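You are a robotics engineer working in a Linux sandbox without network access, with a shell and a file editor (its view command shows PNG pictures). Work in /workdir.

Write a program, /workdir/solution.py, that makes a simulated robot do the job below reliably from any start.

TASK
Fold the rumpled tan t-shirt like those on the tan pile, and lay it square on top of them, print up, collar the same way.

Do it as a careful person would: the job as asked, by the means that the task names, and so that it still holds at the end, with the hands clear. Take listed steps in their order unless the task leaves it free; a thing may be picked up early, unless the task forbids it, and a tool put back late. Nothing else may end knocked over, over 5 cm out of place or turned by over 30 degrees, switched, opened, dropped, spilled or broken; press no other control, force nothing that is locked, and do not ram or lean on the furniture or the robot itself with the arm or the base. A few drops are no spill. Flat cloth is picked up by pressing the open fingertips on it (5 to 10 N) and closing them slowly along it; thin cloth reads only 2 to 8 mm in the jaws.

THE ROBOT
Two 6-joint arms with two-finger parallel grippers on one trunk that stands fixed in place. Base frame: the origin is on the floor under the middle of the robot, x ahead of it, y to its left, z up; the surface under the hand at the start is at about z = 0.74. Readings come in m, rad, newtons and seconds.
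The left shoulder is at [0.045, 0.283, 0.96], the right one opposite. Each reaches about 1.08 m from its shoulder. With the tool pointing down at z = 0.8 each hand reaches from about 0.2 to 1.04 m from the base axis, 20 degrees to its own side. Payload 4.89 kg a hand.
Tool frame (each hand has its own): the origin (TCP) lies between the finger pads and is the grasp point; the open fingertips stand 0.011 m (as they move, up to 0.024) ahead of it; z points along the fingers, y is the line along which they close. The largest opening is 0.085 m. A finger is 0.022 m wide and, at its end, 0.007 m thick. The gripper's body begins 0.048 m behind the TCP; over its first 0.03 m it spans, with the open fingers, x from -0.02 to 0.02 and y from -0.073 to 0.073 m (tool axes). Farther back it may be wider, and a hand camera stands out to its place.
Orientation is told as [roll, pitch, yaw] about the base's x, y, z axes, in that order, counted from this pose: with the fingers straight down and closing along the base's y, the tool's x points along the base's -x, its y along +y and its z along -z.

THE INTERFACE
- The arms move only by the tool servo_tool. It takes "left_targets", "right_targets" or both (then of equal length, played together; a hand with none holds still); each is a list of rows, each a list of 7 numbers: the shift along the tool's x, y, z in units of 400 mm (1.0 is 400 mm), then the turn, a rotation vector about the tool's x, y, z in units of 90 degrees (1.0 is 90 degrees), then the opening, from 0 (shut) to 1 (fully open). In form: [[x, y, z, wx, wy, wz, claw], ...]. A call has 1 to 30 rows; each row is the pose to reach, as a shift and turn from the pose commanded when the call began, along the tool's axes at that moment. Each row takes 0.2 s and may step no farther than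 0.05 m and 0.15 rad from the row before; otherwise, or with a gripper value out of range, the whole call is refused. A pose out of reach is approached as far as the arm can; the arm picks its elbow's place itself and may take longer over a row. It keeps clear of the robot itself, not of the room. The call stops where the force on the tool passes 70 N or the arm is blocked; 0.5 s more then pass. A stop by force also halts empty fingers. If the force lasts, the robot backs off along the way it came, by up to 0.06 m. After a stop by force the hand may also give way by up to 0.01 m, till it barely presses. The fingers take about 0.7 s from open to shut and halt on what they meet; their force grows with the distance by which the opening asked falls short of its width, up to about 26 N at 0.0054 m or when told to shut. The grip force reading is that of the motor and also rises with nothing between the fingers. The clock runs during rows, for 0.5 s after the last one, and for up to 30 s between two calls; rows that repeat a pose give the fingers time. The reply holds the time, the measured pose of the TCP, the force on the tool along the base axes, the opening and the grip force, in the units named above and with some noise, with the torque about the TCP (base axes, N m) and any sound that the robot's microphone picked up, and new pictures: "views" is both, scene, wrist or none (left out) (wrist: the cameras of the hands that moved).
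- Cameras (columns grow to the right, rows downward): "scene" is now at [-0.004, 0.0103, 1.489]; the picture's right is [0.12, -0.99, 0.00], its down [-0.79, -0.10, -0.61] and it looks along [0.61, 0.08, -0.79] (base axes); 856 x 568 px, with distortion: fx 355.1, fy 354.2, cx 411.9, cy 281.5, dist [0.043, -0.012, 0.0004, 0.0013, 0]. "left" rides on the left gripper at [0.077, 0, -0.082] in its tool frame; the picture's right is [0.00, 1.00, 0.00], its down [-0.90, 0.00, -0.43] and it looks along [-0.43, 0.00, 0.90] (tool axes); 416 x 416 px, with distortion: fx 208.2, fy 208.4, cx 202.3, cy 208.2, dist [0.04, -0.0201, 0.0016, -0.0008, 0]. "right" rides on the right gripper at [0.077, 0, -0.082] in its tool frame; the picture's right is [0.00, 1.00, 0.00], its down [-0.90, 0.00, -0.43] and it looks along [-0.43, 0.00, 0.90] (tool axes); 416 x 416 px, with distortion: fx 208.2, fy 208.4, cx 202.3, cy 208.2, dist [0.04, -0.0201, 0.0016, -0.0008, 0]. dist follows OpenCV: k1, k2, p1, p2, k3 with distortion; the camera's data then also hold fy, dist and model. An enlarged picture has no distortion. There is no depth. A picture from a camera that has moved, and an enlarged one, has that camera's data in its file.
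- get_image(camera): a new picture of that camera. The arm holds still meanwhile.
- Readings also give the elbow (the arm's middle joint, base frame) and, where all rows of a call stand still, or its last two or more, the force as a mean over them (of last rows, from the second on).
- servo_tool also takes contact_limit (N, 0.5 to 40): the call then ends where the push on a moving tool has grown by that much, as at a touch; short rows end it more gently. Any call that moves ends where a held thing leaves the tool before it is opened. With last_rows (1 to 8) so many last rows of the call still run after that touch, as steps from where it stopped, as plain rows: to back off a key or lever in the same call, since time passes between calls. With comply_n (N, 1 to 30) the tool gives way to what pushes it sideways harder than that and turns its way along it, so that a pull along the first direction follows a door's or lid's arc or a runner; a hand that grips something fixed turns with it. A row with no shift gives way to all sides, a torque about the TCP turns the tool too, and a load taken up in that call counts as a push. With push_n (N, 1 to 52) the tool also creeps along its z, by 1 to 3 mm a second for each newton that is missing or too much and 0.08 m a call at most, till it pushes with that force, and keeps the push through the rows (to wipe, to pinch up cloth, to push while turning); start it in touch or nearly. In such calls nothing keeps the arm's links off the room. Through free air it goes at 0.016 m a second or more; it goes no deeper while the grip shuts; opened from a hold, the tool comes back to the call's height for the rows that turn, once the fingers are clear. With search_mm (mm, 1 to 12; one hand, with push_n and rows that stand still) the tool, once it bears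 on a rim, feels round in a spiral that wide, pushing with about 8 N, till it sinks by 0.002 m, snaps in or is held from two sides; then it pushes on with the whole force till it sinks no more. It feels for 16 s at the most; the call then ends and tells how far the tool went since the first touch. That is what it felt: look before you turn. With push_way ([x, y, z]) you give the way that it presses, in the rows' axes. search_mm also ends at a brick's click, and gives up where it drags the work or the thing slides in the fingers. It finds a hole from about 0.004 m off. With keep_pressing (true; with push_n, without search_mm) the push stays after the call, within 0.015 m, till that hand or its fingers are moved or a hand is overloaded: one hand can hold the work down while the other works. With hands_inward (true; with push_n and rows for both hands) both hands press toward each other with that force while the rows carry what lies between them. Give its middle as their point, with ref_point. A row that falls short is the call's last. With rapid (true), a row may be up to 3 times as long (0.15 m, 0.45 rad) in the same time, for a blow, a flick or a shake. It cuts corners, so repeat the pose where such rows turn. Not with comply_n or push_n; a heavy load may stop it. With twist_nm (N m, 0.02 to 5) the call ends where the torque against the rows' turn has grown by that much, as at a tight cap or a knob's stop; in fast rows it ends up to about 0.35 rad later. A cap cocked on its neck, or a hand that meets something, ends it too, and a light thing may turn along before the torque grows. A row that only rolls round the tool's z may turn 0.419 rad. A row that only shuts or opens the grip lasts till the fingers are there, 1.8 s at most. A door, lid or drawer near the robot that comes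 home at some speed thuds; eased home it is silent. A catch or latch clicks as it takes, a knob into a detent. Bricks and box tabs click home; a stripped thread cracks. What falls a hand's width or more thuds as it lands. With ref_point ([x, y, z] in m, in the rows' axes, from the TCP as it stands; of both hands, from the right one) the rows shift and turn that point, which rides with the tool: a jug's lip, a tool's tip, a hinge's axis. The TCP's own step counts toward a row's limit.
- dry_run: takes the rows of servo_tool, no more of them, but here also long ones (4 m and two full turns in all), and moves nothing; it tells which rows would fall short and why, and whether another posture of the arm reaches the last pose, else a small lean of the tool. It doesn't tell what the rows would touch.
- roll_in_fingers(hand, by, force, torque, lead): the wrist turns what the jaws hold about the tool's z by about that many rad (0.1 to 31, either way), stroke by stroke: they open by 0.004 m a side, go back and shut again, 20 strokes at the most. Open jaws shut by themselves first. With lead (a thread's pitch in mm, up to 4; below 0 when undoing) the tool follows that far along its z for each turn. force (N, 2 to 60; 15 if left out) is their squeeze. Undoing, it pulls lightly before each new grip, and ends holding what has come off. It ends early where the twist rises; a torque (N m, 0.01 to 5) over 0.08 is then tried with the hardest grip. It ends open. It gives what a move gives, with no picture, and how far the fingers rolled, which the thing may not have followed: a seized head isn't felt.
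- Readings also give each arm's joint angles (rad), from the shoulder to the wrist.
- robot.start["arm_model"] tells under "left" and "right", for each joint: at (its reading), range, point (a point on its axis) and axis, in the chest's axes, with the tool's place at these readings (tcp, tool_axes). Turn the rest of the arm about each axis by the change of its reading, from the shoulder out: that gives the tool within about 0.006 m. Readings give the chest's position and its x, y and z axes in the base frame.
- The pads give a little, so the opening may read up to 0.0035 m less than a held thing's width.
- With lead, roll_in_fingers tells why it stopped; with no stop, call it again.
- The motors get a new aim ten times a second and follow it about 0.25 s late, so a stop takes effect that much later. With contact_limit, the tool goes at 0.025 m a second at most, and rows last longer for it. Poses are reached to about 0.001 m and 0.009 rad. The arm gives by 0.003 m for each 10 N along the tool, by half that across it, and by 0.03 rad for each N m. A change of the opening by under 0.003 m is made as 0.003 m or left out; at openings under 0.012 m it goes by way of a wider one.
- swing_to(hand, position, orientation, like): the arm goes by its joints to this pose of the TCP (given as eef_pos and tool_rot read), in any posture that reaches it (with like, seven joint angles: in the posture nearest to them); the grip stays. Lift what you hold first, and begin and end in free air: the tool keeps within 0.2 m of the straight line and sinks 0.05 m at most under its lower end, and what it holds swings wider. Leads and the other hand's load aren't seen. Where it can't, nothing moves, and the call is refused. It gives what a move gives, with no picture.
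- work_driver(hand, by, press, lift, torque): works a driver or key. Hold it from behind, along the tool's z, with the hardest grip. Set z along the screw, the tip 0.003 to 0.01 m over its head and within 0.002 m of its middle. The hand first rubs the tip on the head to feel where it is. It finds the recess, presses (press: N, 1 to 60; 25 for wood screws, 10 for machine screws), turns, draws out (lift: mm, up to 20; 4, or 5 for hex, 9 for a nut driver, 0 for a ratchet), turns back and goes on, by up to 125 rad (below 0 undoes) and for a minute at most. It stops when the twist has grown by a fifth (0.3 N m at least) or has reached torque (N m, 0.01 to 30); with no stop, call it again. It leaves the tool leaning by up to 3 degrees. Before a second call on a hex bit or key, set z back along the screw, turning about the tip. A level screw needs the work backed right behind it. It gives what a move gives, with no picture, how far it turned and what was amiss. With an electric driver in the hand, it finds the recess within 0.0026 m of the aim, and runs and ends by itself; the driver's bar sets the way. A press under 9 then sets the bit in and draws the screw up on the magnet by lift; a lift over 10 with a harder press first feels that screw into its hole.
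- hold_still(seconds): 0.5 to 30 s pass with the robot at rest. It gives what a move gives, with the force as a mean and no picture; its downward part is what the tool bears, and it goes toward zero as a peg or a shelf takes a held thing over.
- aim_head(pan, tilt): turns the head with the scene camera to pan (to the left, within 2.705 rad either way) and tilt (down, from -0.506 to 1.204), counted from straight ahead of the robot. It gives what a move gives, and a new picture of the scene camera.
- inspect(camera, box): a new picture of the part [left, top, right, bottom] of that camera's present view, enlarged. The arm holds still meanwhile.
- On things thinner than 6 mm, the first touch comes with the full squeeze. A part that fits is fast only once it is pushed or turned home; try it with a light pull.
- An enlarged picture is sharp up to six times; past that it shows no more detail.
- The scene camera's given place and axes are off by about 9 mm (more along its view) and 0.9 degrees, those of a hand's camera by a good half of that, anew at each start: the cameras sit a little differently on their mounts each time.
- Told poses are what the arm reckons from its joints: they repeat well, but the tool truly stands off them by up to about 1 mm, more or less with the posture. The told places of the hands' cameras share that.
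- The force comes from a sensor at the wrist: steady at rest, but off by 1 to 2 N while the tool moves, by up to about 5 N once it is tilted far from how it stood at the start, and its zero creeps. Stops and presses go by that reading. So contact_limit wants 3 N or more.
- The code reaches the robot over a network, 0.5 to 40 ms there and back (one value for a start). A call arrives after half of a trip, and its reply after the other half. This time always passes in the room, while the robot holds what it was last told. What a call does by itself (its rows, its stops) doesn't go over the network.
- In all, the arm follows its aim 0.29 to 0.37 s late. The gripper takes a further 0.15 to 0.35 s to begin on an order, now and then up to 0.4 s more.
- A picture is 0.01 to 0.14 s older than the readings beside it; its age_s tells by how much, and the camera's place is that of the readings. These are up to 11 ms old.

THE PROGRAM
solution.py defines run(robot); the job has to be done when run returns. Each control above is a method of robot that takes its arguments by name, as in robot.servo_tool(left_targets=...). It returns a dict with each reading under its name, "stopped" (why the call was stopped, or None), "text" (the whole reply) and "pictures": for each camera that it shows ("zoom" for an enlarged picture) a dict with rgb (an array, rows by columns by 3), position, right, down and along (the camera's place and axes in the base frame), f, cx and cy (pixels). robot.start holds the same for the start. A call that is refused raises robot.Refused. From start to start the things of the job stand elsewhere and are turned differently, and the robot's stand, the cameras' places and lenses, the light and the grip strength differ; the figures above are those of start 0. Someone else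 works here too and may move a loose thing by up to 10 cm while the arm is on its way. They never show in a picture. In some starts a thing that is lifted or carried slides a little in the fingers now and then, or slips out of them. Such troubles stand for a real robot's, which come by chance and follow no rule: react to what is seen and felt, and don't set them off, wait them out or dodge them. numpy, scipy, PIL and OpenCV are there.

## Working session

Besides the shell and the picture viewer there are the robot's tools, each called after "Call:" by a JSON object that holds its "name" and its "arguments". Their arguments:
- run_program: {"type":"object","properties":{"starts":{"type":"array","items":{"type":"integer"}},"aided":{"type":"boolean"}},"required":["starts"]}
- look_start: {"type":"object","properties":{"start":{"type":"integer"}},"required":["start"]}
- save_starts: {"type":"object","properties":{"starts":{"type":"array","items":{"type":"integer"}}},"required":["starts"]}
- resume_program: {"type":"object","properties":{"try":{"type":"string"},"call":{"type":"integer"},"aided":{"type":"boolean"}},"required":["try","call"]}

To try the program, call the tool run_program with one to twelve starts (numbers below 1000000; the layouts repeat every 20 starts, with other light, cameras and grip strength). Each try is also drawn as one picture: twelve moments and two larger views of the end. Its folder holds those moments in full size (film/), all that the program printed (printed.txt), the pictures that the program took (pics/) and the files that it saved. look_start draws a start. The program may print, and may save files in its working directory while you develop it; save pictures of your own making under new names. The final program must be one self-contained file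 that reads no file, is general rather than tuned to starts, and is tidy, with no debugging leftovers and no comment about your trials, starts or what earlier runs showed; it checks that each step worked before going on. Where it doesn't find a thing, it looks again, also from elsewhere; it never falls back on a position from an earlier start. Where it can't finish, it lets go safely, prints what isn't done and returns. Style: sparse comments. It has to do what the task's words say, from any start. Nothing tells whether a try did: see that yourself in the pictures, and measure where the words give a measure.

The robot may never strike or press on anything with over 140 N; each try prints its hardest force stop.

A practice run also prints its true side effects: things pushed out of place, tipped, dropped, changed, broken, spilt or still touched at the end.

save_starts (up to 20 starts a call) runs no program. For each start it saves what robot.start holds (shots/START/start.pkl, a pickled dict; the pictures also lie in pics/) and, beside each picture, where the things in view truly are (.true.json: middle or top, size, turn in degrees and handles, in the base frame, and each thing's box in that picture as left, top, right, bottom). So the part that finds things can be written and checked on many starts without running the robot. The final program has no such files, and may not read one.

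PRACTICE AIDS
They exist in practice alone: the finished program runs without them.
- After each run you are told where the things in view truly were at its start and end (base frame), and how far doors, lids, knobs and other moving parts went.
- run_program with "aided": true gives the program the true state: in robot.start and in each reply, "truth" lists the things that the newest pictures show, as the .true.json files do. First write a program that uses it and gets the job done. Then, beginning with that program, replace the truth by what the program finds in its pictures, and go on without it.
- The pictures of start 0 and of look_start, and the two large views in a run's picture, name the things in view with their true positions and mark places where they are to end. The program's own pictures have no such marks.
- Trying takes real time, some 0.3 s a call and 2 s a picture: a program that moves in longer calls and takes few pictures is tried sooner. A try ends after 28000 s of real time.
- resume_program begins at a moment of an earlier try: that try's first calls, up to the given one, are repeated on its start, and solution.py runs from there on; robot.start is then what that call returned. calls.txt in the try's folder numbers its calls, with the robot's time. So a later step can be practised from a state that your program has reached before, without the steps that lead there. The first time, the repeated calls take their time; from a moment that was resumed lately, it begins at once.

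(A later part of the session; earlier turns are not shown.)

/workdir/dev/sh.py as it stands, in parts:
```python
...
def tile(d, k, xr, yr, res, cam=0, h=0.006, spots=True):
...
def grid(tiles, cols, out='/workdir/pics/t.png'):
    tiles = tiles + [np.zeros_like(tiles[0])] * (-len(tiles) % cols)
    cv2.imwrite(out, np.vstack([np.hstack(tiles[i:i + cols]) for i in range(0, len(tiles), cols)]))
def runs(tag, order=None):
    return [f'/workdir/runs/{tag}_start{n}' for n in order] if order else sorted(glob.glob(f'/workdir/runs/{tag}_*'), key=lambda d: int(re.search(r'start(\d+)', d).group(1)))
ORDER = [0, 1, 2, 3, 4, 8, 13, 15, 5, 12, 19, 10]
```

```bash
cd /workdir; cat dev/p_base.py dev/p_see.py dev/p_pile.py
```

```text
"""Fold the rumpled t-shirt and lay it square on the pile of folded ones."""
import cv2
import numpy as np
from scipy import ndimage
from scipy.spatial.transform import Rotation

HANDS = ("left", "right")
SIDE = {"left": 1.0, "right": -1.0}
TABLE = 0.74
UP = np.array([0.0, 0.0, 1.0])
QUARTER = np.pi / 2


class Trouble(Exception):
    pass


def vec(*values):
    return np.array(values, float)


def unit(angle):
    return vec(np.cos(angle), np.sin(angle))


def angle_of(d):
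    return np.arctan2(d[1], d[0])


def wrap(angle):
    return (angle + np.pi) % (2 * np.pi) - np.pi


def length(d):
    return np.linalg.norm(d, axis=-1)


def at(xy, height):
    return vec(xy[0], xy[1], TABLE + height)


class Frame:
    """Garment coordinates: u to the left of the heading, v back from the origin."""

    def __init__(self, origin, heading):
        self.origin, self.heading = np.asarray(origin, float), heading
        self.ahead, self.left = unit(heading), unit(heading + QUARTER)

    def xy(self, u, v):
        return self.origin + np.multiply.outer(u, self.left) - np.multiply.outer(v, self.ahead)

    def uv(self, xy):
        d = xy - self.origin
        return d @ self.left, -d @ self.ahead


# Seeing: every picture is redrawn as a plan of the table.

CELL = 0.0015
PLAN_CORNER = vec(1.2, 0.66)
PLAN_ROWS, PLAN_COLS = 700, 1060
CAMERAS = ("scene",) + HANDS
MOUNT_SPREAD = np.array([[6, 6, 12, 10, 10, 10], [3.5, 3.5, 7, 6, 6, 6], [3.5, 3.5, 7, 6, 6, 6]]) / 1000


def to_xy(px):
    return PLAN_CORNER - np.asarray(px, float)[..., ::-1] * CELL


def to_px(xy):
    return ((PLAN_CORNER - xy) / CELL)[..., ::-1]


PLAN = to_xy(np.dstack(np.meshgrid(np.arange(PLAN_COLS), np.arange(PLAN_ROWS)))).astype("f4")


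def blur(image, sigma):
    return cv2.GaussianBlur(image.astype("f4"), (0, 0), sigma)


def grown(mask, by):
    if by < 0:
        return cv2.distanceTransform(mask.astype("u1"), cv2.DIST_L2, 5) > -by / CELL
    return cv2.distanceTransform((~mask).astype("u1"), cv2.DIST_L2, 5) <= by / CELL


def patches(mask, least_area=0.004):
    _, labels, stats, _ = cv2.connectedComponentsWithStats(mask.astype("u1"), connectivity=4)
    order = 1 + np.argsort(-stats[1:, cv2.CC_STAT_AREA])
    return [labels == i for i in order if stats[i, cv2.CC_STAT_AREA] * CELL**2 > least_area]


def polygon(points):
    return cv2.fillPoly(np.zeros(PLAN.shape[:2], "u1"), [to_px(points).round().astype("i4")], 1) > 0


def tint(rgb, sigma=1.2):
    """Excess of green: low on the brown table, high on the tan cloth, in warm or cold light."""
    return np.log(blur(rgb, sigma) + 4) @ np.float32([-1, 2, -1])


def two_levels(values):
    cut = np.percentile(values, [5, 95]).mean()
    for _ in range(5):
        low, high = np.median(values[values < cut]), np.median(values[values >= cut])
        cut = (low + high) / 2
    return low, high


def detail(rgb):
    grey = np.log(blur(rgb[..., 1], 1) + 12)
    return grey - blur(grey, 6)


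class View:
    def __init__(self, camera, picture, mount):
        self.camera, self.picture = camera, picture
        self.remount(mount)

    def remount(self, mount):
        told = np.stack([self.picture[k] for k in ("right", "down", "along")], 1)
        self.axes = told @ Rotation.from_rotvec(mount[3:]).as_matrix()
        self.origin = self.picture["position"] + told @ mount[:3]

    def pixels(self, xy, height):
        p = self.picture
        d = xy @ self.axes[:2].astype("f4") + ((at((0, 0), height) - self.origin) @ self.axes).astype("f4")
        x, y = (d[..., i] / np.maximum(d[..., 2], 1e-3) for i in (0, 1))
        k1, k2, p1, p2, k3 = np.float32(p.get("dist", [0] * 5))
        r2 = np.minimum(x * x + y * y, 3)
        radial = 1 + r2 * (k1 + r2 * (k2 + r2 * k3))
        col = p["cx"] + p["f"] * (x * radial + 2 * p1 * x * y + p2 * (r2 + 2 * x * x))
        row = p["cy"] + p.get("fy", p["f"]) * (y * radial + 2 * p2 * x * y + p1 * (r2 + 2 * y * y))
        return np.where(r2 < 3, col, -9).astype("f4"), row.astype("f4")

    def plan(self, height, cells=PLAN):
        """The picture as if all lay at this height, and where it shows anything."""
        col, row = self.pixels(cells, height)
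        rgb = np.ascontiguousarray(self.picture["rgb"])
        above_fingers = self.picture["cy"] + 0.11 * self.picture["f"]
        last_row = rgb.shape[0] - 3 if self.camera == "scene" else above_fingers
        seen = (col > 2) & (col < rgb.shape[1] - 3) & (row > 2) & (row < last_row)
        return cv2.remap(rgb, col, row, cv2.INTER_LINEAR), seen


def shared_rays(views, reach, half=11, height=0.01):
    """Rays (camera axes) from each view to small marks that at least three of them show."""
    plans = [view.plan(height) for view in views]
    images = [detail(rgb) for rgb, _ in plans]
    span = half + reach
    inner = np.pad(np.ones((PLAN_ROWS - 2 * span, PLAN_COLS - 2 * span), bool), span)
    usable = [grown(seen, -1.5 * half * CELL) & inner for _, seen in plans]
    shared = (usable[0] & (sum(usable) > 2)).astype("u1")
    rays = []
    for c, r in cv2.goodFeaturesToTrack(images[0], 400, 0.003, 10, mask=shared, blockSize=9)[:, 0].astype(int):
        mark = images[0][r - half:r + half + 1, c - half:c + half + 1]
        found = np.zeros((len(views), 3))
        for i, view in enumerate(views):
            if not usable[i][r, c]:
                continue
            around = images[i][r - span:r + span + 1, c - span:c + span + 1]
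            fit = cv2.matchTemplate(around, mark, cv2.TM_CCOEFF_NORMED)
            _, best, _, (a, b) = cv2.minMaxLoc(fit)
            rival = cv2.circle(fit.copy(), (a, b), 4, -1, -1).max()
            if best < max(0.75, rival + 0.06) or max(abs(a - reach), abs(b - reach)) == reach:
                continue
            before, after = vec(fit[b, a - 1], fit[b - 1, a]), vec(fit[b, a + 1], fit[b + 1, a])
            px = vec(c + a, r + b) - reach + 0.5 * (before - after) / (before + after - 2 * best - 1e-6)
            ray = (at(to_xy(px), height) - view.origin) @ view.axes
            found[i] = ray / length(ray)
        if found.any(1).sum() > 2:
            rays.append(found)
    return np.array(rays)


def fit_mounts(views):
    """Offsets of the cameras on their mounts that make their rays meet, the lowest on the table."""
    def meet(x, rays, weight):
        mounts = dict(zip(CAMERAS, x.reshape(3, 6) * MOUNT_SPREAD))
        for view in views:
            view.remount(mounts[view.camera])
        d = np.einsum("vij,kvj->kvi", np.array([view.axes for view in views]), rays)
        origins = np.array([view.origin for view in views])
        across = (np.eye(3) - d[..., :, None] * d[..., None, :]) * weight[..., None, None]
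        points = np.linalg.solve(across.sum(1), np.einsum("kvij,vj->ki", across, origins)[..., None])[..., 0]
        gaps = points[:, None] - origins
        return points[:, 2], (gaps - d * (gaps * d).sum(-1, keepdims=True)) * (weight > 0)[..., None]

    def errors(x):
        heights, gaps = meet(x, rays, weight)
        sag = heights[flat].mean() - TABLE - 0.003
        return np.r_[(gaps * np.sqrt(weight)[..., None]).ravel() / 0.002, x, sag / 0.0007]

    x = np.zeros(18)
    for reach in (24, 16):
        rays = shared_rays(views, reach)
        if len(rays) < 20:
            break
        weight = rays.any(-1) * 1.0
        for scale in (0.008, 0.004, 0.002, 0.001, 0.001):
            heights, gaps = meet(x, rays, weight)
            sure = length(gaps).max(1) <= max(2 * scale, np.median(length(gaps).max(1)))
            flat = sure & (abs(heights - np.percentile(heights[sure], 25, method="nearest")) < 0.003)
            weight = rays.any(-1) / (1 + (length(gaps) / scale) ** 2) ** 2
            now = errors(x)
            slopes = np.stack([(errors(x + 0.01 * e) - now) / 0.01 for e in np.eye(18)], 1)
            x = x - np.linalg.lstsq(slopes, now, rcond=None)[0]
        meet(x, rays, weight)
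    return dict(zip(CAMERAS, x.reshape(3, 6) * MOUNT_SPREAD))


class Shape:
    """The outline of a piece of cloth on the table."""

    COLLAR = np.array([[0.079, 0.002], [0.06, 0.009], [0.04, 0.014], [0.02, 0.017], [0.0, 0.018],
                       [0.088, 0.01], [0.098, 0.019], [0.11, 0.025], [0.125, 0.032]])

    def __init__(self, mask):
        self.mask = mask
        self.area = mask.sum() * CELL**2
        inside, outside = (cv2.distanceTransform(m.astype("u1"), cv2.DIST_L2, 5) for m in (mask, ~mask))
        self.depths = (inside - outside - np.where(mask, 0.5, -0.5)) * CELL
        outline = max(cv2.findContours(mask.astype("u1"), cv2.RETR_EXTERNAL, cv2.CHAIN_APPROX_NONE)[0], key=len)
        self.outline = to_xy(outline[:, 0])
        self.middle = PLAN[mask].mean(0, dtype=float)

    def depth(self, xy):
        px = to_px(np.asarray(xy))
        return ndimage.map_coordinates(self.depths, [px[..., 1], px[..., 0]], order=1, mode="nearest")

    def edge(self, start, direction):
        """The last point of cloth on a line."""
        line = start + np.outer(np.arange(-0.3, 0.8, 0.001), direction)
        inside = np.flatnonzero(self.depth(line) > 0)
        if not len(inside):
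            raise Trouble("the shirt does not lie as expected")
        return line[inside[-1]]

    def corner(self, direction):
        reach = self.outline @ direction
        return self.outline[reach > reach.max() - 0.003].mean(0)

    def collar(self, near=None):
        """The frame between the two tips of the collar, found on the outline, or None."""
        ring = ndimage.gaussian_filter1d(self.outline, 1.5, axis=0, mode="wrap")
        bulge = length(ring - (np.roll(ring, 7, 0) + np.roll(ring, -7, 0)) / 2)
        bulge *= self.depth((np.roll(ring, 7, 0) + np.roll(ring, -7, 0)) / 2) > 0
        tips = ring[(bulge == ndimage.maximum_filter1d(bulge, 9, mode="wrap")) & (bulge > 0.0012)]
        u, v = np.vstack([self.COLLAR, self.COLLAR * [-1, 1]]).T
        best, least = None, 0.007 if near else 0.005
        for a in tips:
            for b in tips[abs(length(tips - a) - 0.152) < 0.03]:
                frame = Frame((a + b) / 2, angle_of(a - b) - QUARTER)
                frame.origin += 0.002 * frame.ahead
                if near and (length(frame.origin - near.origin) > 0.16 or frame.ahead @ near.ahead < 0.8):
                    continue
                misfit = np.abs(self.depth(frame.xy(u * length(a - b) / 0.155, v))).mean()
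                if misfit < least and self.depth(frame.xy(vec(-0.07, 0, 0.07), vec(0.05, 0.06, 0.05))).min() > 0.01:
                    best, least = frame, misfit
        return best


class Table:
    def __init__(self, view):
        rgb, seen = view.plan(0)
        values = tint(rgb, 2.5)
        before_robot = seen & (abs(PLAN - vec(0.65, -0.1)) < (0.25, 0.45)).all(-1)
        low, high = two_levels(values[before_robot])
        bare = patches(grown(seen & (values < low + 0.35 * (high - low)), -0.006), 0.1)
        if not bare:
            raise Trouble("the table is not in sight")
        (self.near, self.right), (self.far, self.left) = np.percentile(PLAN[grown(bare[0], 0.006)], [0.1, 99.9], axis=0)
        self.corners = np.array([[self.near, self.right], [self.near, self.left], [self.far, self.left], [self.far, self.right]])
        self.mask = grown(polygon(self.corners), -0.004)
        self.levels = {}

    def tone(self, view, height):
        """0 on the bare table and 1 on cloth, and where that is known."""
        rgb, seen = view.plan(height)
        seen &= self.mask
        values = tint(rgb)
        if view.camera not in self.levels:
            self.levels[view.camera] = two_levels(values[seen])
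        low, high = self.levels[view.camera]
        return np.where(rgb.min(-1) > 215, 1, (values - low) / (high - low)), seen

    def cloth(self, views, height=0.003):
        """Cells that no view shows bare."""
        covered, known = self.mask.copy(), np.zeros_like(self.mask)
        for view in views:
            tone, seen = self.tone(view, height)
            covered &= ~seen | ((tone > 0.65) & (blur(tone, 3) > 0.45))
            known |= seen
        return grown(grown(ndimage.binary_fill_holes(covered & known), -0.0015), 0.0015)


class Pile:
    """The pile as seen from above: its height, its outline, and the frame at the collar of a shirt laid on it."""

    def __init__(self, table, above, others, middle):
        row, col = to_px(middle).round().astype(int)[::-1]
        cells = PLAN[row - 70:row + 70, col - 60:col + 60]

        def likeness(height):
            model = detail(above.plan(height, cells)[0])
            plans = [view.plan(height, cells) for view in others]
            return sum(np.corrcoef(model.ravel(), detail(rgb).ravel())[0, 1] for rgb, seen in plans if seen.all())

        self.height = max(np.arange(0.01, 0.1, 0.002), key=likeness)
        core = grown(table.cloth([above], self.height - 0.01), -0.04)
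        self.mask = grown(min(patches(core), key=lambda p: length(PLAN[p].mean(0) - middle)), 0.04)
        centre, size, angle = cv2.minAreaRect(PLAN[self.mask])
        heading = np.radians(angle) + QUARTER * (size[1] > size[0])
        top = grown(self.mask, -0.04)
        ink = np.average(PLAN[top], 0, detail(above.plan(self.height)[0])[top] ** 2)
        if (ink - centre) @ unit(heading) > 0:
            heading += np.pi
        self.size, self.ink = sorted(size), ink - centre
        self.frame = Frame(centre + LENGTH / 2 * unit(heading), wrap(heading))
        self.mask = polygon(cv2.boxPoints((centre, size, angle)))
```

```bash
cd /workdir; cat dev/p_move.py
```

```text
# Moving: paths are laid out for the fingertips, and the tool leans where the reach asks for it.

ARM_BASE = {hand: vec(0.06, 0.42 * SIDE[hand], 0.96) for hand in HANDS}
FINGERTIP = 0.023
FULL_OPENING = 0.085
LONGEST_STRETCH = 0.785


class Interrupted(Trouble):
    pass


def flat(xy):
    return vec(xy[0], xy[1], 0)


def turned(axes, about, angle):
    return Rotation.from_rotvec(about / length(about) * angle).as_matrix() @ axes


def down(yaw):
    """Fingers down, closing across the direction yaw."""
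    return turned(np.diag([-1.0, 1.0, -1.0]), UP, yaw)


def closing_along(direction, usual_yaw):
    return down(usual_yaw + wrap(2 * (angle_of(direction) - QUARTER - usual_yaw)) / 2)


def turn_between(a, b):
    return Rotation.from_matrix(a.T @ b).as_rotvec()


def blend(a, b, t):
    return a[0] + t * (b[0] - a[0]), a[1] @ Rotation.from_rotvec(t * turn_between(a[1], b[1])).as_matrix()


def wrist_of(hand, tip, axes):
    """The arm's two wrist points, from its base, and the normal of the plane that the arm moves in."""
    outer = tip - (0.242 + FINGERTIP) * axes[:, 2] - ARM_BASE[hand]
    normal = flat(unit(angle_of(outer) + QUARTER + SIDE[hand] * np.arcsin(0.134 / max(length(outer[:2]), 0.14))))
    offset = np.cross(axes[:, 2], normal)
    return outer - 0.1 * offset / length(offset), outer, normal


def stretch(hand, tip, axes):
    """The distance that upper arm and forearm have to span."""
    inner, _, normal = wrist_of(hand, tip, axes)
    return length(inner - (inner @ normal) * normal)


def last_joint(hand, tip, axes):
    inner, outer, _ = wrist_of(hand, tip, axes)
    return np.arctan2(-axes[:, 0] @ np.cross(outer - inner, axes[:, 2]), -axes[:, 0] @ (outer - inner))


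def spheres(hand, tip, axes):
    """The arm as rows of centre and radius."""
    inner, outer, normal = wrist_of(hand, tip, axes)
    out, inward, span = np.cross(normal, UP), -SIDE[hand] * normal, min(stretch(hand, tip, axes), 0.8169)
    rise = np.arctan2(inner[2], inner @ out) + np.arccos((0.425**2 + span**2 - 0.392**2) / (2 * 0.425 * span))
    elbow = 0.425 * (np.cos(rise) * out + np.sin(rise) * UP)
    palm = tip - ARM_BASE[hand] - 0.095 * axes[:, 2]
    links = [(0.137 * inward, elbow + 0.137 * inward, 0.06), (elbow + 0.17 * inward, elbow - 0.03 * inward, 0.062),
             (elbow, inner - 0.127 * inward, 0.045), (inner - 0.17 * inward, inner, 0.045),
             (1.5 * inner - 0.5 * outer, outer, 0.045), (outer - 0.05 * axes[:, 2], palm, 0.045),
             (palm - 0.05 * axes[:, 1], palm + 0.05 * axes[:, 1], 0.025), (palm, palm + 0.077 * axes[:, 0], 0.022)]
    return np.vstack([np.linspace(np.r_[a + ARM_BASE[hand], r], np.r_[b + ARM_BASE[hand], r], 10) for a, b, r in links])


def clearance(poses):
    left, right = (spheres(hand, *poses[hand]) for hand in HANDS)
    return (length(left[:, None, :3] - right[:, :3]) - left[:, 3:] - right[:, 3]).min()


def within_reach(hand, tip, axes, about=None, limit=LONGEST_STRETCH):
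    if about is None:
        about, angles = np.cross(tip - ARM_BASE[hand], UP), np.arange(0, 1.9, 0.02)
    else:
        angles = sorted(np.arange(-0.8, 0.81, 0.02), key=abs)
    tried = []
    for angle in angles:
        leaning = turned(axes, about, angle)
        tried.append((stretch(hand, tip, leaning), leaning))
        if tried[-1][0] <= limit:
            break
    return min(tried, key=lambda pair: pair[0])[1]


class Arms:
    def __init__(self, robot):
        self.robot, self.now = robot, robot.start
        self.opening = {hand: FULL_OPENING for hand in HANDS}

    def pose(self, hand):
        axes = Rotation.from_euler("xyz", self.now[hand + "_tool_rot"]).as_matrix() @ down(0)
        return self.now[hand + "_eef_pos"] + FINGERTIP * axes[:, 2], axes

    def tip(self, hand):
        return self.pose(hand)[0]

    def gap(self, hand):
        return self.now[hand + "_opening"]

    def force(self, hand):
        return np.array(self.now[hand + "_ft_force"])

    def play(self, rows, **options):
        """rows: for each step of time, the poses (fingertip, axes) of the hands that move."""
        for first in range(0, len(rows), 30):
            targets = {}
            for hand in rows[0]:
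                tip, axes = self.pose(hand)
                targets[hand + "_targets"] = [
                    np.r_[(p - tip - FINGERTIP * (a - axes)[:, 2]) @ axes / 0.4, turn_between(axes, a) / QUARTER,
                          self.opening[hand] / FULL_OPENING].tolist()
                    for p, a in (row[hand] for row in rows[first:first + 30])]
            self.now = self.robot.servo_tool(**targets, **options)
            if self.now["stopped"]:
                raise Interrupted(self.now["stopped"])

    def plan(self, keys, step=0.043, limit=LONGEST_STRETCH):
        """Rows that lead through the keys; each key gives a hand a pose, or a fingertip place alone."""
        aim = {hand: self.pose(hand) for hand in HANDS if any(hand in key for key in keys)}
        path, steps = [aim], [0.0]
        for key in keys:
            begin, aim = aim, dict(aim)
            for hand, goal in key.items():
                aim[hand] = goal if isinstance(goal, tuple) else (goal, aim[hand][1])
            parts = 2 + int(max(length(aim[h][0] - begin[h][0]) for h in aim) / 0.03)
            for t in np.arange(1, parts + 1) / parts:
                poses = {hand: blend(begin[hand], aim[hand], t) for hand in aim}
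                poses = {hand: (tip, within_reach(hand, tip, axes, limit=limit)) for hand, (tip, axes) in poses.items()}
                shift = max(length(poses[h][0] - path[-1][h][0]) for h in aim)
                turn = max(length(turn_between(poses[h][1], path[-1][h][1])) for h in aim)
                steps.append(steps[-1] + max(shift / step, turn / 0.13, 1e-6))
                path.append(poses)
        rows = []
        for x in np.interp(np.linspace(0, steps[-1], 2 + int(steps[-1]))[1:], steps, range(len(steps))):
            i = min(int(x), len(path) - 2)
            rows.append({hand: blend(path[i][hand], path[i + 1][hand], x - i) for hand in aim})
        return rows

    def move(self, *keys, step=0.043, limit=LONGEST_STRETCH, rest=0, **options):
        rows = self.plan(keys, step, limit)
        self.play(rows + rows[-1:] * rest, **options)

    def travel(self, goal, **options):
        """Takes empty hands to their poses by a way on which the arms stay apart and no wrist winds up."""
        now = {hand: self.pose(hand) for hand in HANDS}

        def merit(rows):
            rolls = np.array([[last_joint(hand, *row[hand]) for hand in row] for row in rows])
            return min(clearance({**now, **row}) for row in rows) - (abs(rolls).max() > 2.95)

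        ways = [[goal]] + [[{hand: goal[hand]}, goal] for hand in goal]
        for yaw in (0, -1.2, 1.2):
            home = {hand: (vec(0.52, 0.3 * SIDE[hand], 1.0), down(yaw)) for hand in HANDS}
            ways += [[home] + way for way in ways[:1 + len(goal)]]
        tried = []
        for keys in ways:
            rows = self.plan(keys)
            tried.append((merit(rows), rows))
            if tried[-1][0] > min(0.04, clearance(now) - 0.005, clearance({**now, **rows[-1]}) - 0.005):
                break
        self.play(max(tried, key=lambda pair: pair[0])[1], **options)

    def stay(self, hands, rows=1, **options):
        self.play([{hand: self.pose(hand) for hand in hands}] * rows, **options)

    def grip(self, hands, opening, **options):
        self.opening.update({hand: opening for hand in hands})
        self.stay(hands, **options)

    def hover(self, spots, opening, height=0.07):
        self.opening.update({hand: opening for hand in spots})
        self.travel({hand: (at(xy, height), within_reach(hand, at(xy, 0), axes, axes[:, 1], LONGEST_STRETCH - 0.002))
                     for hand, (xy, axes) in spots.items()})

    def pinch(self, hands, force=8, thickness=0.004, slide=None):
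        """From a hover: presses the open fingertips on the cloth and shuts them along it."""
        free = {hand: self.force(hand)[2] for hand in hands}
        self.move({hand: at(self.tip(hand), thickness + 0.011 * abs(self.pose(hand)[1][2, 0])) for hand in hands}, step=0.014)
        for _ in range(4):
            self.stay(hands, 3, push_n=force)
            if all(self.force(hand)[2] - free[hand] > force - 2.5 for hand in hands):
                break
        if slide:
            self.move({hand: self.tip(hand) + flat(slide[hand]) for hand in hands}, step=0.005, push_n=force)
        self.grip(hands, 0, push_n=force)

    def let_go(self, hands=HANDS, opening=0.025, sweep=None):
        self.grip(hands, opening)
        clear = {hand: self.tip(hand) + (sweep[hand] if sweep else 0) for hand in hands}
        self.move(clear, {hand: clear[hand] - 0.03 * self.pose(hand)[1][:, 2] + 0.06 * UP for hand in hands}, step=0.025)
```

```bash
cd /workdir; cat dev/p_job.py dev/h_dev.py dev/r6.py dev/sh.py
```

```text
# The job.

WIDTH, LENGTH = 0.28, 0.36


def camera_over(xy, height, yaw):
    """The pose in which a hand's camera, at this height, has the place amid what it sees beside the fingers."""
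    return at(xy + (0.077 - 0.1 * height) * unit(yaw), height - 0.082 - FINGERTIP), down(yaw)


class Job:
    def __init__(self, robot):
        self.robot, self.arms = robot, Arms(robot)
        self.mounts = {camera: np.zeros(6) for camera in CAMERAS}
        self.pile = None

    def scene(self):
        picture = self.robot.inspect(camera="scene", box=self.box)["pictures"]["zoom"]
        return View("scene", picture, self.mounts["scene"])

    def views_from(self, poses):
        self.arms.travel(poses, views="wrist")
        return [View(hand, self.arms.now["pictures"][hand], self.mounts[hand]) for hand in poses]

    def survey(self):
        picture = self.robot.aim_head(pan=-0.12, tilt=0.92)["pictures"]["scene"]
        cols, rows = View("scene", picture, np.zeros(6)).pixels(vec((0.25, -0.8), (0.25, 0.55), (1.1, -0.8), (1.1, 0.55)), 0)
        size = vec(*picture["rgb"].shape[1::-1]) - 1
        self.box = np.clip([(cols.min(), rows.min()), (cols.max(), rows.max())], 0, size).astype(int).ravel().tolist()
        views = []
        for left, right in (((0.45, 0.26, 0.5, 0.0), (0.45, -0.28, 0.5, 0.0)), ((0.6, 0.16, 0.36, -1.3), (0.55, -0.3, 0.36, 1.3)),
                            ((0.65, 0.16, 0.42, -2.7), (0.62, -0.53, 0.42, 2.2)), ((0.55, 0.0, 0.33, -0.5), (0.5, -0.45, 0.36, 0.3))):
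            views += self.views_from({"left": camera_over(left[:2], *left[2:]), "right": camera_over(right[:2], *right[2:])})
            if len(views) == 2:
                views.insert(0, self.scene())
        self.mounts = fit_mounts(views)
        self.table = Table(views[0])
        self.find_pile(views)

    def find_pile(self, views):
        blocks = patches(grown(grown(self.table.cloth(views, 0.02), -0.04), 0.04), 0.05)
        if not blocks:
            raise Trouble("the pile is not in sight")
        block = max(blocks, key=lambda b: b.sum() / np.prod(cv2.minAreaRect(np.argwhere(b).astype("f4"))[1]))
        middle = PLAN[block].mean(0, dtype=float)
        above = self.views_from({"right": camera_over(middle, 0.5, QUARTER)})[0]
        self.pile = Pile(self.table, above, views, middle)

    def look(self):
        table = self.table
        x = table.near + 0.4
        self.views = self.views_from({"left": camera_over((x, table.left - 0.19), 0.5, -QUARTER),
                                      "right": camera_over((x, table.left - 0.66), 0.5, QUARTER)})
        self.views.insert(0, self.scene())
        pieces = patches(table.cloth(self.views) & ~grown(self.pile.mask, 0.03), 0.02)
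        if not pieces:
            raise Trouble("the shirt is not in sight")
        self.shirt = Shape(pieces[0])
        return self.shirt

    def collar(self, near=None):
        collar = self.shirt.collar(near)
        if not collar:
            raise Trouble("the collar is not in sight")
        return collar

    def take(self, spots, opening=0.035, **options):
        self.arms.hover(spots, opening)
        self.arms.pinch(list(spots), **options)
        if min(self.arms.gap(hand) for hand in spots) < 0.0012:
            raise Trouble("a pinch caught no cloth")

    def shoulder(self, collar, u, usual_yaw):
        inner, middle, outer = (self.shirt.edge(collar.xy(u + d, 0.1), collar.ahead) for d in (-0.015, 0, 0.015))
        return middle - 0.019 * collar.ahead, closing_along(outer - inner, usual_yaw)

    def spread(self):
        """Lifts the shirt by its shoulders and lays it out at full length, print up."""
        table, collar = self.table, self.collar()
        spots = {"left": self.shoulder(collar, V["u1"], collar.heading), "right": self.shoulder(collar, -0.13, collar.heading)}
        self.take(spots, 0.04)
        held = {hand: collar.uv(xy) for hand, (xy, _) in spots.items()}
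        yaws = {hand: wrap(angle_of(axes[:, 1]) - QUARTER - collar.heading) for hand, (_, axes) in spots.items()}

        def key(xy, height, heading, slope, tilt):
            frame, poses = Frame(xy, heading), {}
            for hand, (u, v) in held.items():
                lower = v - held["right"][1]
                tip = at(frame.xy(u - 0.008 * SIDE[hand], lower * np.cos(slope)), height - lower * np.sin(slope))
                poses[hand] = tip, turned(down(heading + yaws[hand]), flat(frame.left), -tilt)
            return poses

        goal = Frame(vec(table.near + 0.42, table.left - 0.715), np.radians(-62))
        begin = collar.xy(0, held["right"][1])
        ways = [(begin, 0.08, collar.heading, 0.3, 0.15),
                (goal.xy(0.07, 0.4), 0.36, (collar.heading + goal.heading) / 2, QUARTER, 0.4),
                (goal.xy(0, 0.6), 0.68, goal.heading, QUARTER, 0.5)]
        self.arms.move(*through(key, ways))
        ways = [(goal.xy(0, 0.57), 0.62, goal.heading, QUARTER, 0.5),
                (goal.xy(0, 0.09), 0.09, goal.heading, 0.9, 0.4),
                (goal.origin, 0.016, goal.heading, 0, 0.2)]
        self.arms.move(*through(key, ways))
        self.arms.let_go()
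        return Frame(goal.xy(0, -held["right"][1]), goal.heading)

    def tauten(self):
        """Draws the left hand away until the cloth between the hands just pulls."""
        arms = self.arms
        way = arms.tip("left") - arms.tip("right")
        way /= length(way)
        arms.stay(HANDS, 3)
        slack = (arms.force("right") - arms.force("left")) @ way / 2
        for _ in range(8):
            arms.move({"left": arms.tip("left") + 0.01 * way}, rest=2)
            if (arms.force("right") - arms.force("left")) @ way / 2 - slack > V["pull"]:
                break
        return length(arms.tip("left") - arms.tip("right"))

    def hem_corner(self, frame, side, inset, back):
        """A place by the hem's corner, so far inside the side edge and the hem."""
        corner = self.shirt.corner(side * frame.left - frame.ahead)
        hem = self.shirt.edge(corner - 0.03 * side * frame.left, -frame.ahead)
        return self.shirt.edge(hem + back * frame.ahead, side * frame.left) - inset * side * frame.left

    def turn_over(self, expected):
        """Hangs the shirt from one side and lays it print down, with that side folded in."""
        arms, table, collar = self.arms, self.table, self.collar(expected)
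        body = Frame(collar.origin, expected.heading)
        u = WIDTH / 2 + 0.003
        shoulder = self.shoulder(collar, u, body.heading)[0]
        hem = self.hem_corner(body, 1, V["in2"], 0.02)
        self.take({"left": (hem, down(body.heading)), "right": (shoulder, down(body.heading))})
        span, flap = min(length(hem - shoulder), 0.63) - 0.035, 0.095 - V["in2"]
        goal = Frame(vec(table.near + 0.235, table.left - 0.8), -QUARTER)

        def key(x, height, skew=flap):
            y = goal.origin[1] + 0.056
            return {"left": (at((x - skew, y + np.sqrt(span**2 - skew**2)), height), down(-QUARTER)),
                    "right": (at((x, y), height), down(-QUARTER))}

        way, top, end = (hem - shoulder) / length(hem - shoulder), table.far - 0.09, goal.origin[0] - u + 0.01
        arms.move({"left": at(shoulder + span * way, 0.1), "right": at(shoulder, 0.1)}, key(top - 0.1, 0.42, 0.12), key(top, 0.55))
        span = self.tauten()
        laid = key(end, 0.016, flap - 0.013)
        laid["left"] = laid["left"][0] + 0.025 * UP
        arms.move(key(top - 0.1, 0.47), key(end + 0.065, 0.06), laid)
        crease, y = goal.origin[0] - WIDTH / 2, laid["left"][1] - 0.003
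        arms.move({"left": at((crease, y), flap - 0.015)}, {"left": at((crease + flap - 0.024, y), 0.02)}, step=0.025)
        arms.let_go()
        return goal

    def side_line(self, frame, side, stations):
        """u of the side edge as a straight line in v."""
        return np.polyfit(stations, [frame.uv(self.shirt.edge(frame.xy(0, v), side * frame.left))[0] for v in stations], 1)

    def fold_side(self, expected):
        shirt, collar = self.shirt, self.collar(expected)
        frame = Frame(collar.origin, expected.heading)
        slant, _ = self.side_line(frame, -1, np.arange(0.1, 0.63, 0.04))
        frame = Frame(collar.origin, expected.heading + np.arctan(slant))
        near = np.polyval(self.side_line(frame, -1, np.arange(0.1, 0.63, 0.04)), 0.2)
        crease = np.clip(-near, near + WIDTH - 0.006, near + WIDTH + 0.01)
        if V["hem3"] == "u":
            hem = self.hem_corner(frame, 1, V["in3"], 0.02), down(frame.heading)
        else:
            hem = self.hem_corner(frame, 1, 0.012, 0.03), down(frame.heading + QUARTER)
        tip = shirt.corner(frame.left + 0.3 * frame.ahead)
        if V["sleeve"] == "tip":
            sleeve = self.shoulder(frame, frame.uv(tip)[0] - 0.028, frame.heading)
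        elif V["sleeve"] == "cuff":
            sleeve = shirt.edge(tip - 0.035 * frame.ahead, frame.left) - 0.026 * frame.left, down(frame.heading)
        else:
            sleeve = self.shoulder(frame, min(frame.uv(tip)[0] - 0.028, 0.27), frame.heading)
        spots = {"left": hem, "right": (sleeve[0], closing_along(sleeve[1][:, 1], -1.0))}
        self.take(spots)
        keys = [{} for _ in range(8)]
        for hand, (xy, axes) in spots.items():
            u, v = frame.uv(xy)
            loose = u - crease - 0.0175 * abs(axes[:2, 1] @ frame.left) - 0.007
            for key, angle in zip(keys, np.linspace(0, np.pi, 9)[1:]):
                across = crease + np.cos(angle) * (u - crease if angle < QUARTER else loose)
                key[hand] = at(frame.xy(across, v), V["arc3"] * loose * np.sin(angle) + 0.022 * min(1, angle)), axes
        self.arms.move(*keys, step=0.03)
        self.arms.let_go()
        return frame

    def strip(self, expected, stations):
        """The frame along the middle of the folded shirt, from its collar."""
        frame = Frame(self.collar(expected).origin, expected.heading)
        slant, u = (self.side_line(frame, 1, stations) + self.side_line(frame, -1, stations)) / 2
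        return Frame(frame.xy(u, 0), frame.heading + np.arctan(slant))

    def fold_hem(self, expected):
        frame = self.strip(expected, np.arange(0.1, 0.63, 0.04))
        spots = {hand: (self.hem_corner(frame, SIDE[hand], V["in4"], 0.03), down(frame.heading + QUARTER)) for hand in HANDS}
        spots["right"] = spots["right"][0], turned(spots["right"][1], flat(frame.ahead), 0.3)
        self.take(spots, 0.04, thickness=0.006)
        begin = {hand: frame.uv(xy) for hand, (xy, _) in spots.items()}
        end = V["v4"] + 0.045
        keys = []
        for angle in np.linspace(0, np.pi, 9)[1:]:
            t = (1 - np.cos(angle)) / 2
            keys.append({hand: (at(frame.xy(u + t * (SIDE[hand] * (WIDTH / 2 - V["in4"]) - u), v + t * (end - v)),
                                   V["arc4"] * np.sin(angle) + 0.03 * min(1, angle)), spots[hand][1])
                         for hand, (u, v) in begin.items()})
        self.arms.move(*keys, step=0.035)
        self.arms.let_go(opening=0.02, sweep={hand: flat(V["sweep4"] * frame.ahead) for hand in HANDS})
        return frame

    def stack(self, expected):
        """Takes all layers beside the collar, turns the shirt print up and lays it on the pile."""
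        arms, pile = self.arms, self.pile
        frame = self.strip(expected, np.arange(0.08, 0.32, 0.03))
        opening, v = V["open5"], V["v5"]
        spots, slide = {}, {}
        for hand in HANDS:
            outward = -SIDE[hand] * frame.left
            edge = self.shirt.edge(frame.xy(0, v), outward)
            spots[hand] = (edge - (opening / 2 - 0.008) * outward,
                           turned(down(frame.heading + (0 if hand == "left" else np.pi)), np.cross(UP, flat(outward)), V["tilt5"]))
            slide[hand] = -(opening / 2 - 0.003) * outward
        self.take(spots, opening, force=V["f5"], thickness=0.008, slide=slide)
        begin = (arms.tip("left") + arms.tip("right"))[:2] / 2
        half = length(arms.tip("left") - arms.tip("right")) / 2 - 0.003
        hang = LENGTH - v

        def key(xy, height, heading, roll, tilt):
            travel, poses = Frame(xy, heading), {}
            for hand in HANDS:
                axes = down(heading + (np.pi if hand == "left" else 0) + SIDE[hand] * roll)
                poses[hand] = at(travel.xy(SIDE[hand] * half, 0), height), turned(axes, flat(travel.ahead), -SIDE[hand] * tilt)
            return poses

        top, heading = pile.frame, frame.heading + np.pi
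        ways = [(begin, 0.03, heading, 0, V["tilt5"]),
                (frame.xy(0, 0.18), 0.2, heading - 0.4, 0.8, 0.5),
                (frame.xy(0, 0.22), hang + 0.05, heading / 2 - 0.3, QUARTER, 0.6),
                (top.xy(0.3, LENGTH - 0.05), hang + pile.height + 0.06, top.heading, QUARTER + 0.4, 0.7),
                (top.xy(0, LENGTH - 0.005), hang + pile.height + 0.04, top.heading, QUARTER + 0.6, 0.7)]
        arms.move(*through(key, ways), limit=0.8)
        ways = [(top.xy(0, LENGTH), hang + pile.height, top.heading, QUARTER + 0.6, 0.7),
                (top.xy(0, v + 0.05), pile.height + 0.07, top.heading, np.pi, 0.7),
                (top.xy(0, v), pile.height + 0.025, top.heading, np.pi, 0.7)]
        arms.move(*through(key, ways), step=0.03, limit=0.805)
        arms.let_go(opening=0.03, sweep={hand: flat(0.05 * SIDE[hand] * top.left) + 0.005 * UP for hand in HANDS})


def through(key, ways, parts=5):
    keys = [key(*ways[0])]
    for a, b in zip(ways, ways[1:]):
        keys += [key(*(x + t * (y - x) for x, y in zip(a, b))) for t in np.arange(1, parts + 1) / parts]
    return keys


# ---- dev harness ----
import pickle, time, traceback
KEYS = {0: 0.5077, 1: 0.6649, 2: 0.5792, 3: 0.5861, 4: 0.5961, 5: 0.5382, 6: 0.5582, 7: 0.5989, 8: 0.5277, 9: 0.5854, 10: 0.5611, 11: 0.5457, 12: 0.6034, 13: 0.6743, 14: 0.6708, 15: 0.5381, 16: 0.6681, 17: 0.5246, 18: 0.5241, 19: 0.6138}
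V = {}
T0 = time.time()


def log(*a):
    with open("log.txt", "a") as f:
        print(*a, file=f)


class Spy:
    def __init__(self, robot):
        self.robot, self.start, self.Refused, self.n, self.last = robot, robot.start, robot.Refused, 0, robot.start

    def __getattr__(self, name):
        def call(**k):
            stack = [f.name for f in traceback.extract_stack()[:-1] if f.name not in ("play", "run", "<module>", "call")][-4:]
            if name == "servo_tool" and "views" not in k and stack[-1] == "move" and stack[-2] in FILM:
                k["views"] = "scene"
            r = self.last = getattr(self.robot, name)(**k)
            self.n += 1
            if name == "servo_tool":
                log(f"{self.n} {'/'.join(stack[-3:])} t={r['time_s']:.1f} real={time.time()-T0:.0f}", *[
                    f"| {h[0]} {np.round(r[h+'_eef_pos'], 3).tolist()} F={r[h+'_ft_force']} o={r[h+'_opening']*1000:.1f} g={r[h+'_grip_force']}" for h in HANDS], r["stopped"] or "")
            return r
        return call


FILM = ("spread", "turn_over", "fold_side", "fold_hem", "stack")
plain_look, plain_take = Job.look, Job.take


def look(self, *a, **k):
    try:
        return plain_look(self, *a, **k)
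    finally:
        self.looks = getattr(self, "looks", -1) + 1
        pickle.dump({"views": [(v.camera, dict(v.picture)) for v in self.views], "mounts": self.mounts, "truth": self.robot.last.get("truth")}, open(f"look_{self.looks}.pkl", "wb"))
        log(f"LOOK {self.looks} after call {self.robot.n}", [{k: t[k] for k in ("own_corners", "neck", "top_z")} for t in self.robot.last.get("truth", []) if t["name"] == "tan t-shirt"])


def take(self, spots, *a, **k):
    log(f"SPOTS {self.looks}", [[*np.round(xy, 4).tolist(), round(float(angle_of(axes[:, 1])), 2)] for xy, axes in spots.values()])
    return plain_take(self, spots, *a, **k)


plain_fit = fit_mounts


def fit_mounts(views):
    pickle.dump([(v.camera, dict(v.picture)) for v in views], open("survey.pkl", "wb"))
    return plain_fit(views)


Job.look, Job.take = look, take


def layout(robot):
    return min(KEYS, key=lambda n: abs(KEYS[n] - robot.start["left_eef_pos"][0]))


ORDER = [0, 1, 2, 3, 4, 8, 13, 15, 5, 12, 19, 10]
OPTIONS = dict(
    u1=(0.185, 0.17, 0.2), pull=(1.2, 0.7), in2=(0.016, 0.016, 0.026), hem3="uvuu", in3=(0.016, 0.016, 0.026, 0.012),
    sleeve=("tip", "cuff", "mid"), arc3=(0.6, 0.6, 0.6, 0.9, 0.9, 0.35), in4=(0.016, 0.01), v4=(0.04,), arc4=(0.2, 0.2, 0.11, 0.11), sweep4=(0.03, 0.03, 0.0),
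    open5=(0.05, 0.04), v5=(0.065,), tilt5=(0.15, 0.15, 0.25), f5=(10,))


def run(robot):
    n = ORDER.index(layout(robot))
    V.update({k: v[n % len(v)] for k, v in OPTIONS.items()})
    log(V)
    job = Job(Spy(robot))
    try:
        job.survey()
        p = job.pile
        log("PILE", p.height, p.size, p.frame.origin, p.frame.heading, "TABLE", job.table.near, job.table.far, job.table.left)
        job.look()
        frame = job.spread()
        for step in (job.turn_over, job.fold_side, job.fold_hem, job.stack):
            job.look()
            frame = step(frame)
        job.look()
    except Trouble as e:
        print("trouble", e)
        log("TROUBLE", e)
        if not isinstance(e, Interrupted):
            job.arms.let_go()
            job.look()
import sys, glob, os, re, pickle, ast
exec(open('/workdir/dev/p_base.py').read() + open('/workdir/dev/p_see.py').read())
OFF = {5: (.05, -.05), 9: (.05, -.05), 6: (.05, 0), 10: (0, .05), 11: (0, -.05), 12: (.1, .1), 18: (.1, .05), 19: (.1, 0), 7: (.1, 0)}
def views(d, k):
    L = pickle.load(open(f'{d}/look_{k}.pkl', 'rb'))
    return [View(c, p, L['mounts'][c]) for c, p in L['views']]
def tile(d, k, xr, yr, res, cam=0, h=0.006, spots=True):
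    n = int(re.search(r'start(\d+)', d).group(1)) % 20; off = np.array(OFF.get(n, (0, 0)))
    X, Y = np.meshgrid(np.arange(xr[1], xr[0], -res), np.arange(yr[1], yr[0], -res), indexing='ij')
    cells = (np.dstack([X, Y]) + off).astype('f4')
    if not os.path.exists(f'{d}/look_{k}.pkl'): return np.zeros(X.shape + (3,), 'u1')
    im = views(d, k)[cam].plan(h, cells)[0][..., ::-1].astype('f4')
    im = np.clip(im * min(2, 200 / np.percentile(im[..., 1], 90)), 0, 255).astype('u1')
    px = lambda p: tuple(((np.array([xr[1], yr[1]]) + off - p) / res)[::-1].round().astype(int).tolist())
    for line in open(d + '/log.txt') if spots else ():
        if line.startswith(f'SPOTS {k} '):
            for x, y, a in ast.literal_eval(line.split(' ', 2)[2]):
                cv2.line(im, px(vec(x, y) - .0175 * unit(a)), px(vec(x, y) + .0175 * unit(a)), (0, 0, 255), 1)
    if yr[0] < -.6 and h > .02:
        cv2.rectangle(im, px(off + (.516 + .186, -.563 + .143)), px(off + (.516 - .186, -.563 - .143)), (255, 255, 0), 1)
    cv2.putText(im, f"{os.path.basename(d).replace('_start', ' ')} #{k}", (4, im.shape[0] - 5), 0, .5, (255, 255, 255))
    return im
def grid(tiles, cols, out='/workdir/pics/t.png'):
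    tiles = tiles + [np.zeros_like(tiles[0])] * (-len(tiles) % cols)
    cv2.imwrite(out, np.vstack([np.hstack(tiles[i:i + cols]) for i in range(0, len(tiles), cols)]))
def runs(tag, order=None):
    return [f'/workdir/runs/{tag}_start{n}' for n in order] if order else sorted(glob.glob(f'/workdir/runs/{tag}_*'), key=lambda d: int(re.search(r'start(\d+)', d).group(1)))
ORDER = [0, 1, 2, 3, 4, 8, 13, 15, 5, 12, 19, 10]
```

```bash
cd /workdir; cat > /tmp/s.py <<'E'
exec(open('dev/sh.py').read())
R=runs('006',ORDER)
T=[]
for d in [R[0],R[1],R[9]]:
    for k in range(1,5):
        T.append(tile(d,k,(0.25,0.99),(-0.5,0.45),0.002,0))
grid(T,4)
E
python /tmp/s.py; ls runs/006_start0 runs/006_start0/pics | head -80; cat shots/0/pics/*scene.true.json | head -60
```

```text
runs/006_start0:
calls.txt
film
film.png
log.txt
look_0.pkl
look_1.pkl
look_2.pkl
look_3.pkl
look_4.pkl
look_5.pkl
look_6.pkl
pics
printed.txt
solution.py
survey.pkl

runs/006_start0/pics:
000_left.json
000_left.png
000_right.json
000_right.png
000_scene.json
000_scene.png
001_scene.json
001_scene.png
002_left.json
002_left.png
002_right.json
002_right.png
003_zoom.json
003_zoom.png
004_left.json
004_left.png
004_right.json
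004_right.png
006_left.json
006_left.png
006_right.json
006_right.png
007_left.json
007_left.png
007_right.json
007_right.png
009_right.json
009_right.png
011_left.json
011_left.png
011_right.json
011_right.png
012_zoom.json
012_zoom.png
019_scene.json
019_scene.png
020_scene.json
020_scene.png
023_left.json
023_left.png
023_right.json
023_right.png
025_zoom.json
025_zoom.png
032_scene.json
032_scene.png
044_scene.json
044_scene.png
045_scene.json
045_scene.png
048_left.json
048_left.png
048_right.json
048_right.png
050_zoom.json
050_zoom.png
057_scene.json
057_scene.png
060_left.json
060_left.png
060_right.json
060_right.png
{"time_s": 0.0, "things": [{"name": "tan t-shirt", "centre": [0.564, 0.019, 0.751], "corners": [[0.555, -0.3, 0.742], [0.795, 0.122, 0.742], [0.526, 0.321, 0.742], [0.4, 0.0, 0.75]], "top_z": 0.795, "own_corners": [[0.628, -0.031, 0.764], [0.432, 0.141, 0.764], [0.579, -0.287, 0.741], [0.553, 0.323, 0.741]], "lies_open": 0.46, "neck": [0.775, 0.041, 0.742], "box": [320, 220, 565, 341]}, {"name": "folded tan t-shirt", "centre": [0.516, -0.563, 0.769], "size": [0.286, 0.372, 0.02], "yaw": -89.0, "tilt": 0, "foot_top_z": [0.76, 0.779], "box": [614, 262, 759, 399]}, {"name": "folded tan t-shirt", "centre": [0.522, -0.558, 0.749], "size": [0.286, 0.372, 0.02], "yaw": -91.0, "tilt": 0, "foot_top_z": [0.736, 0.762], "box": [611, 271, 708, 405]}]}
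```

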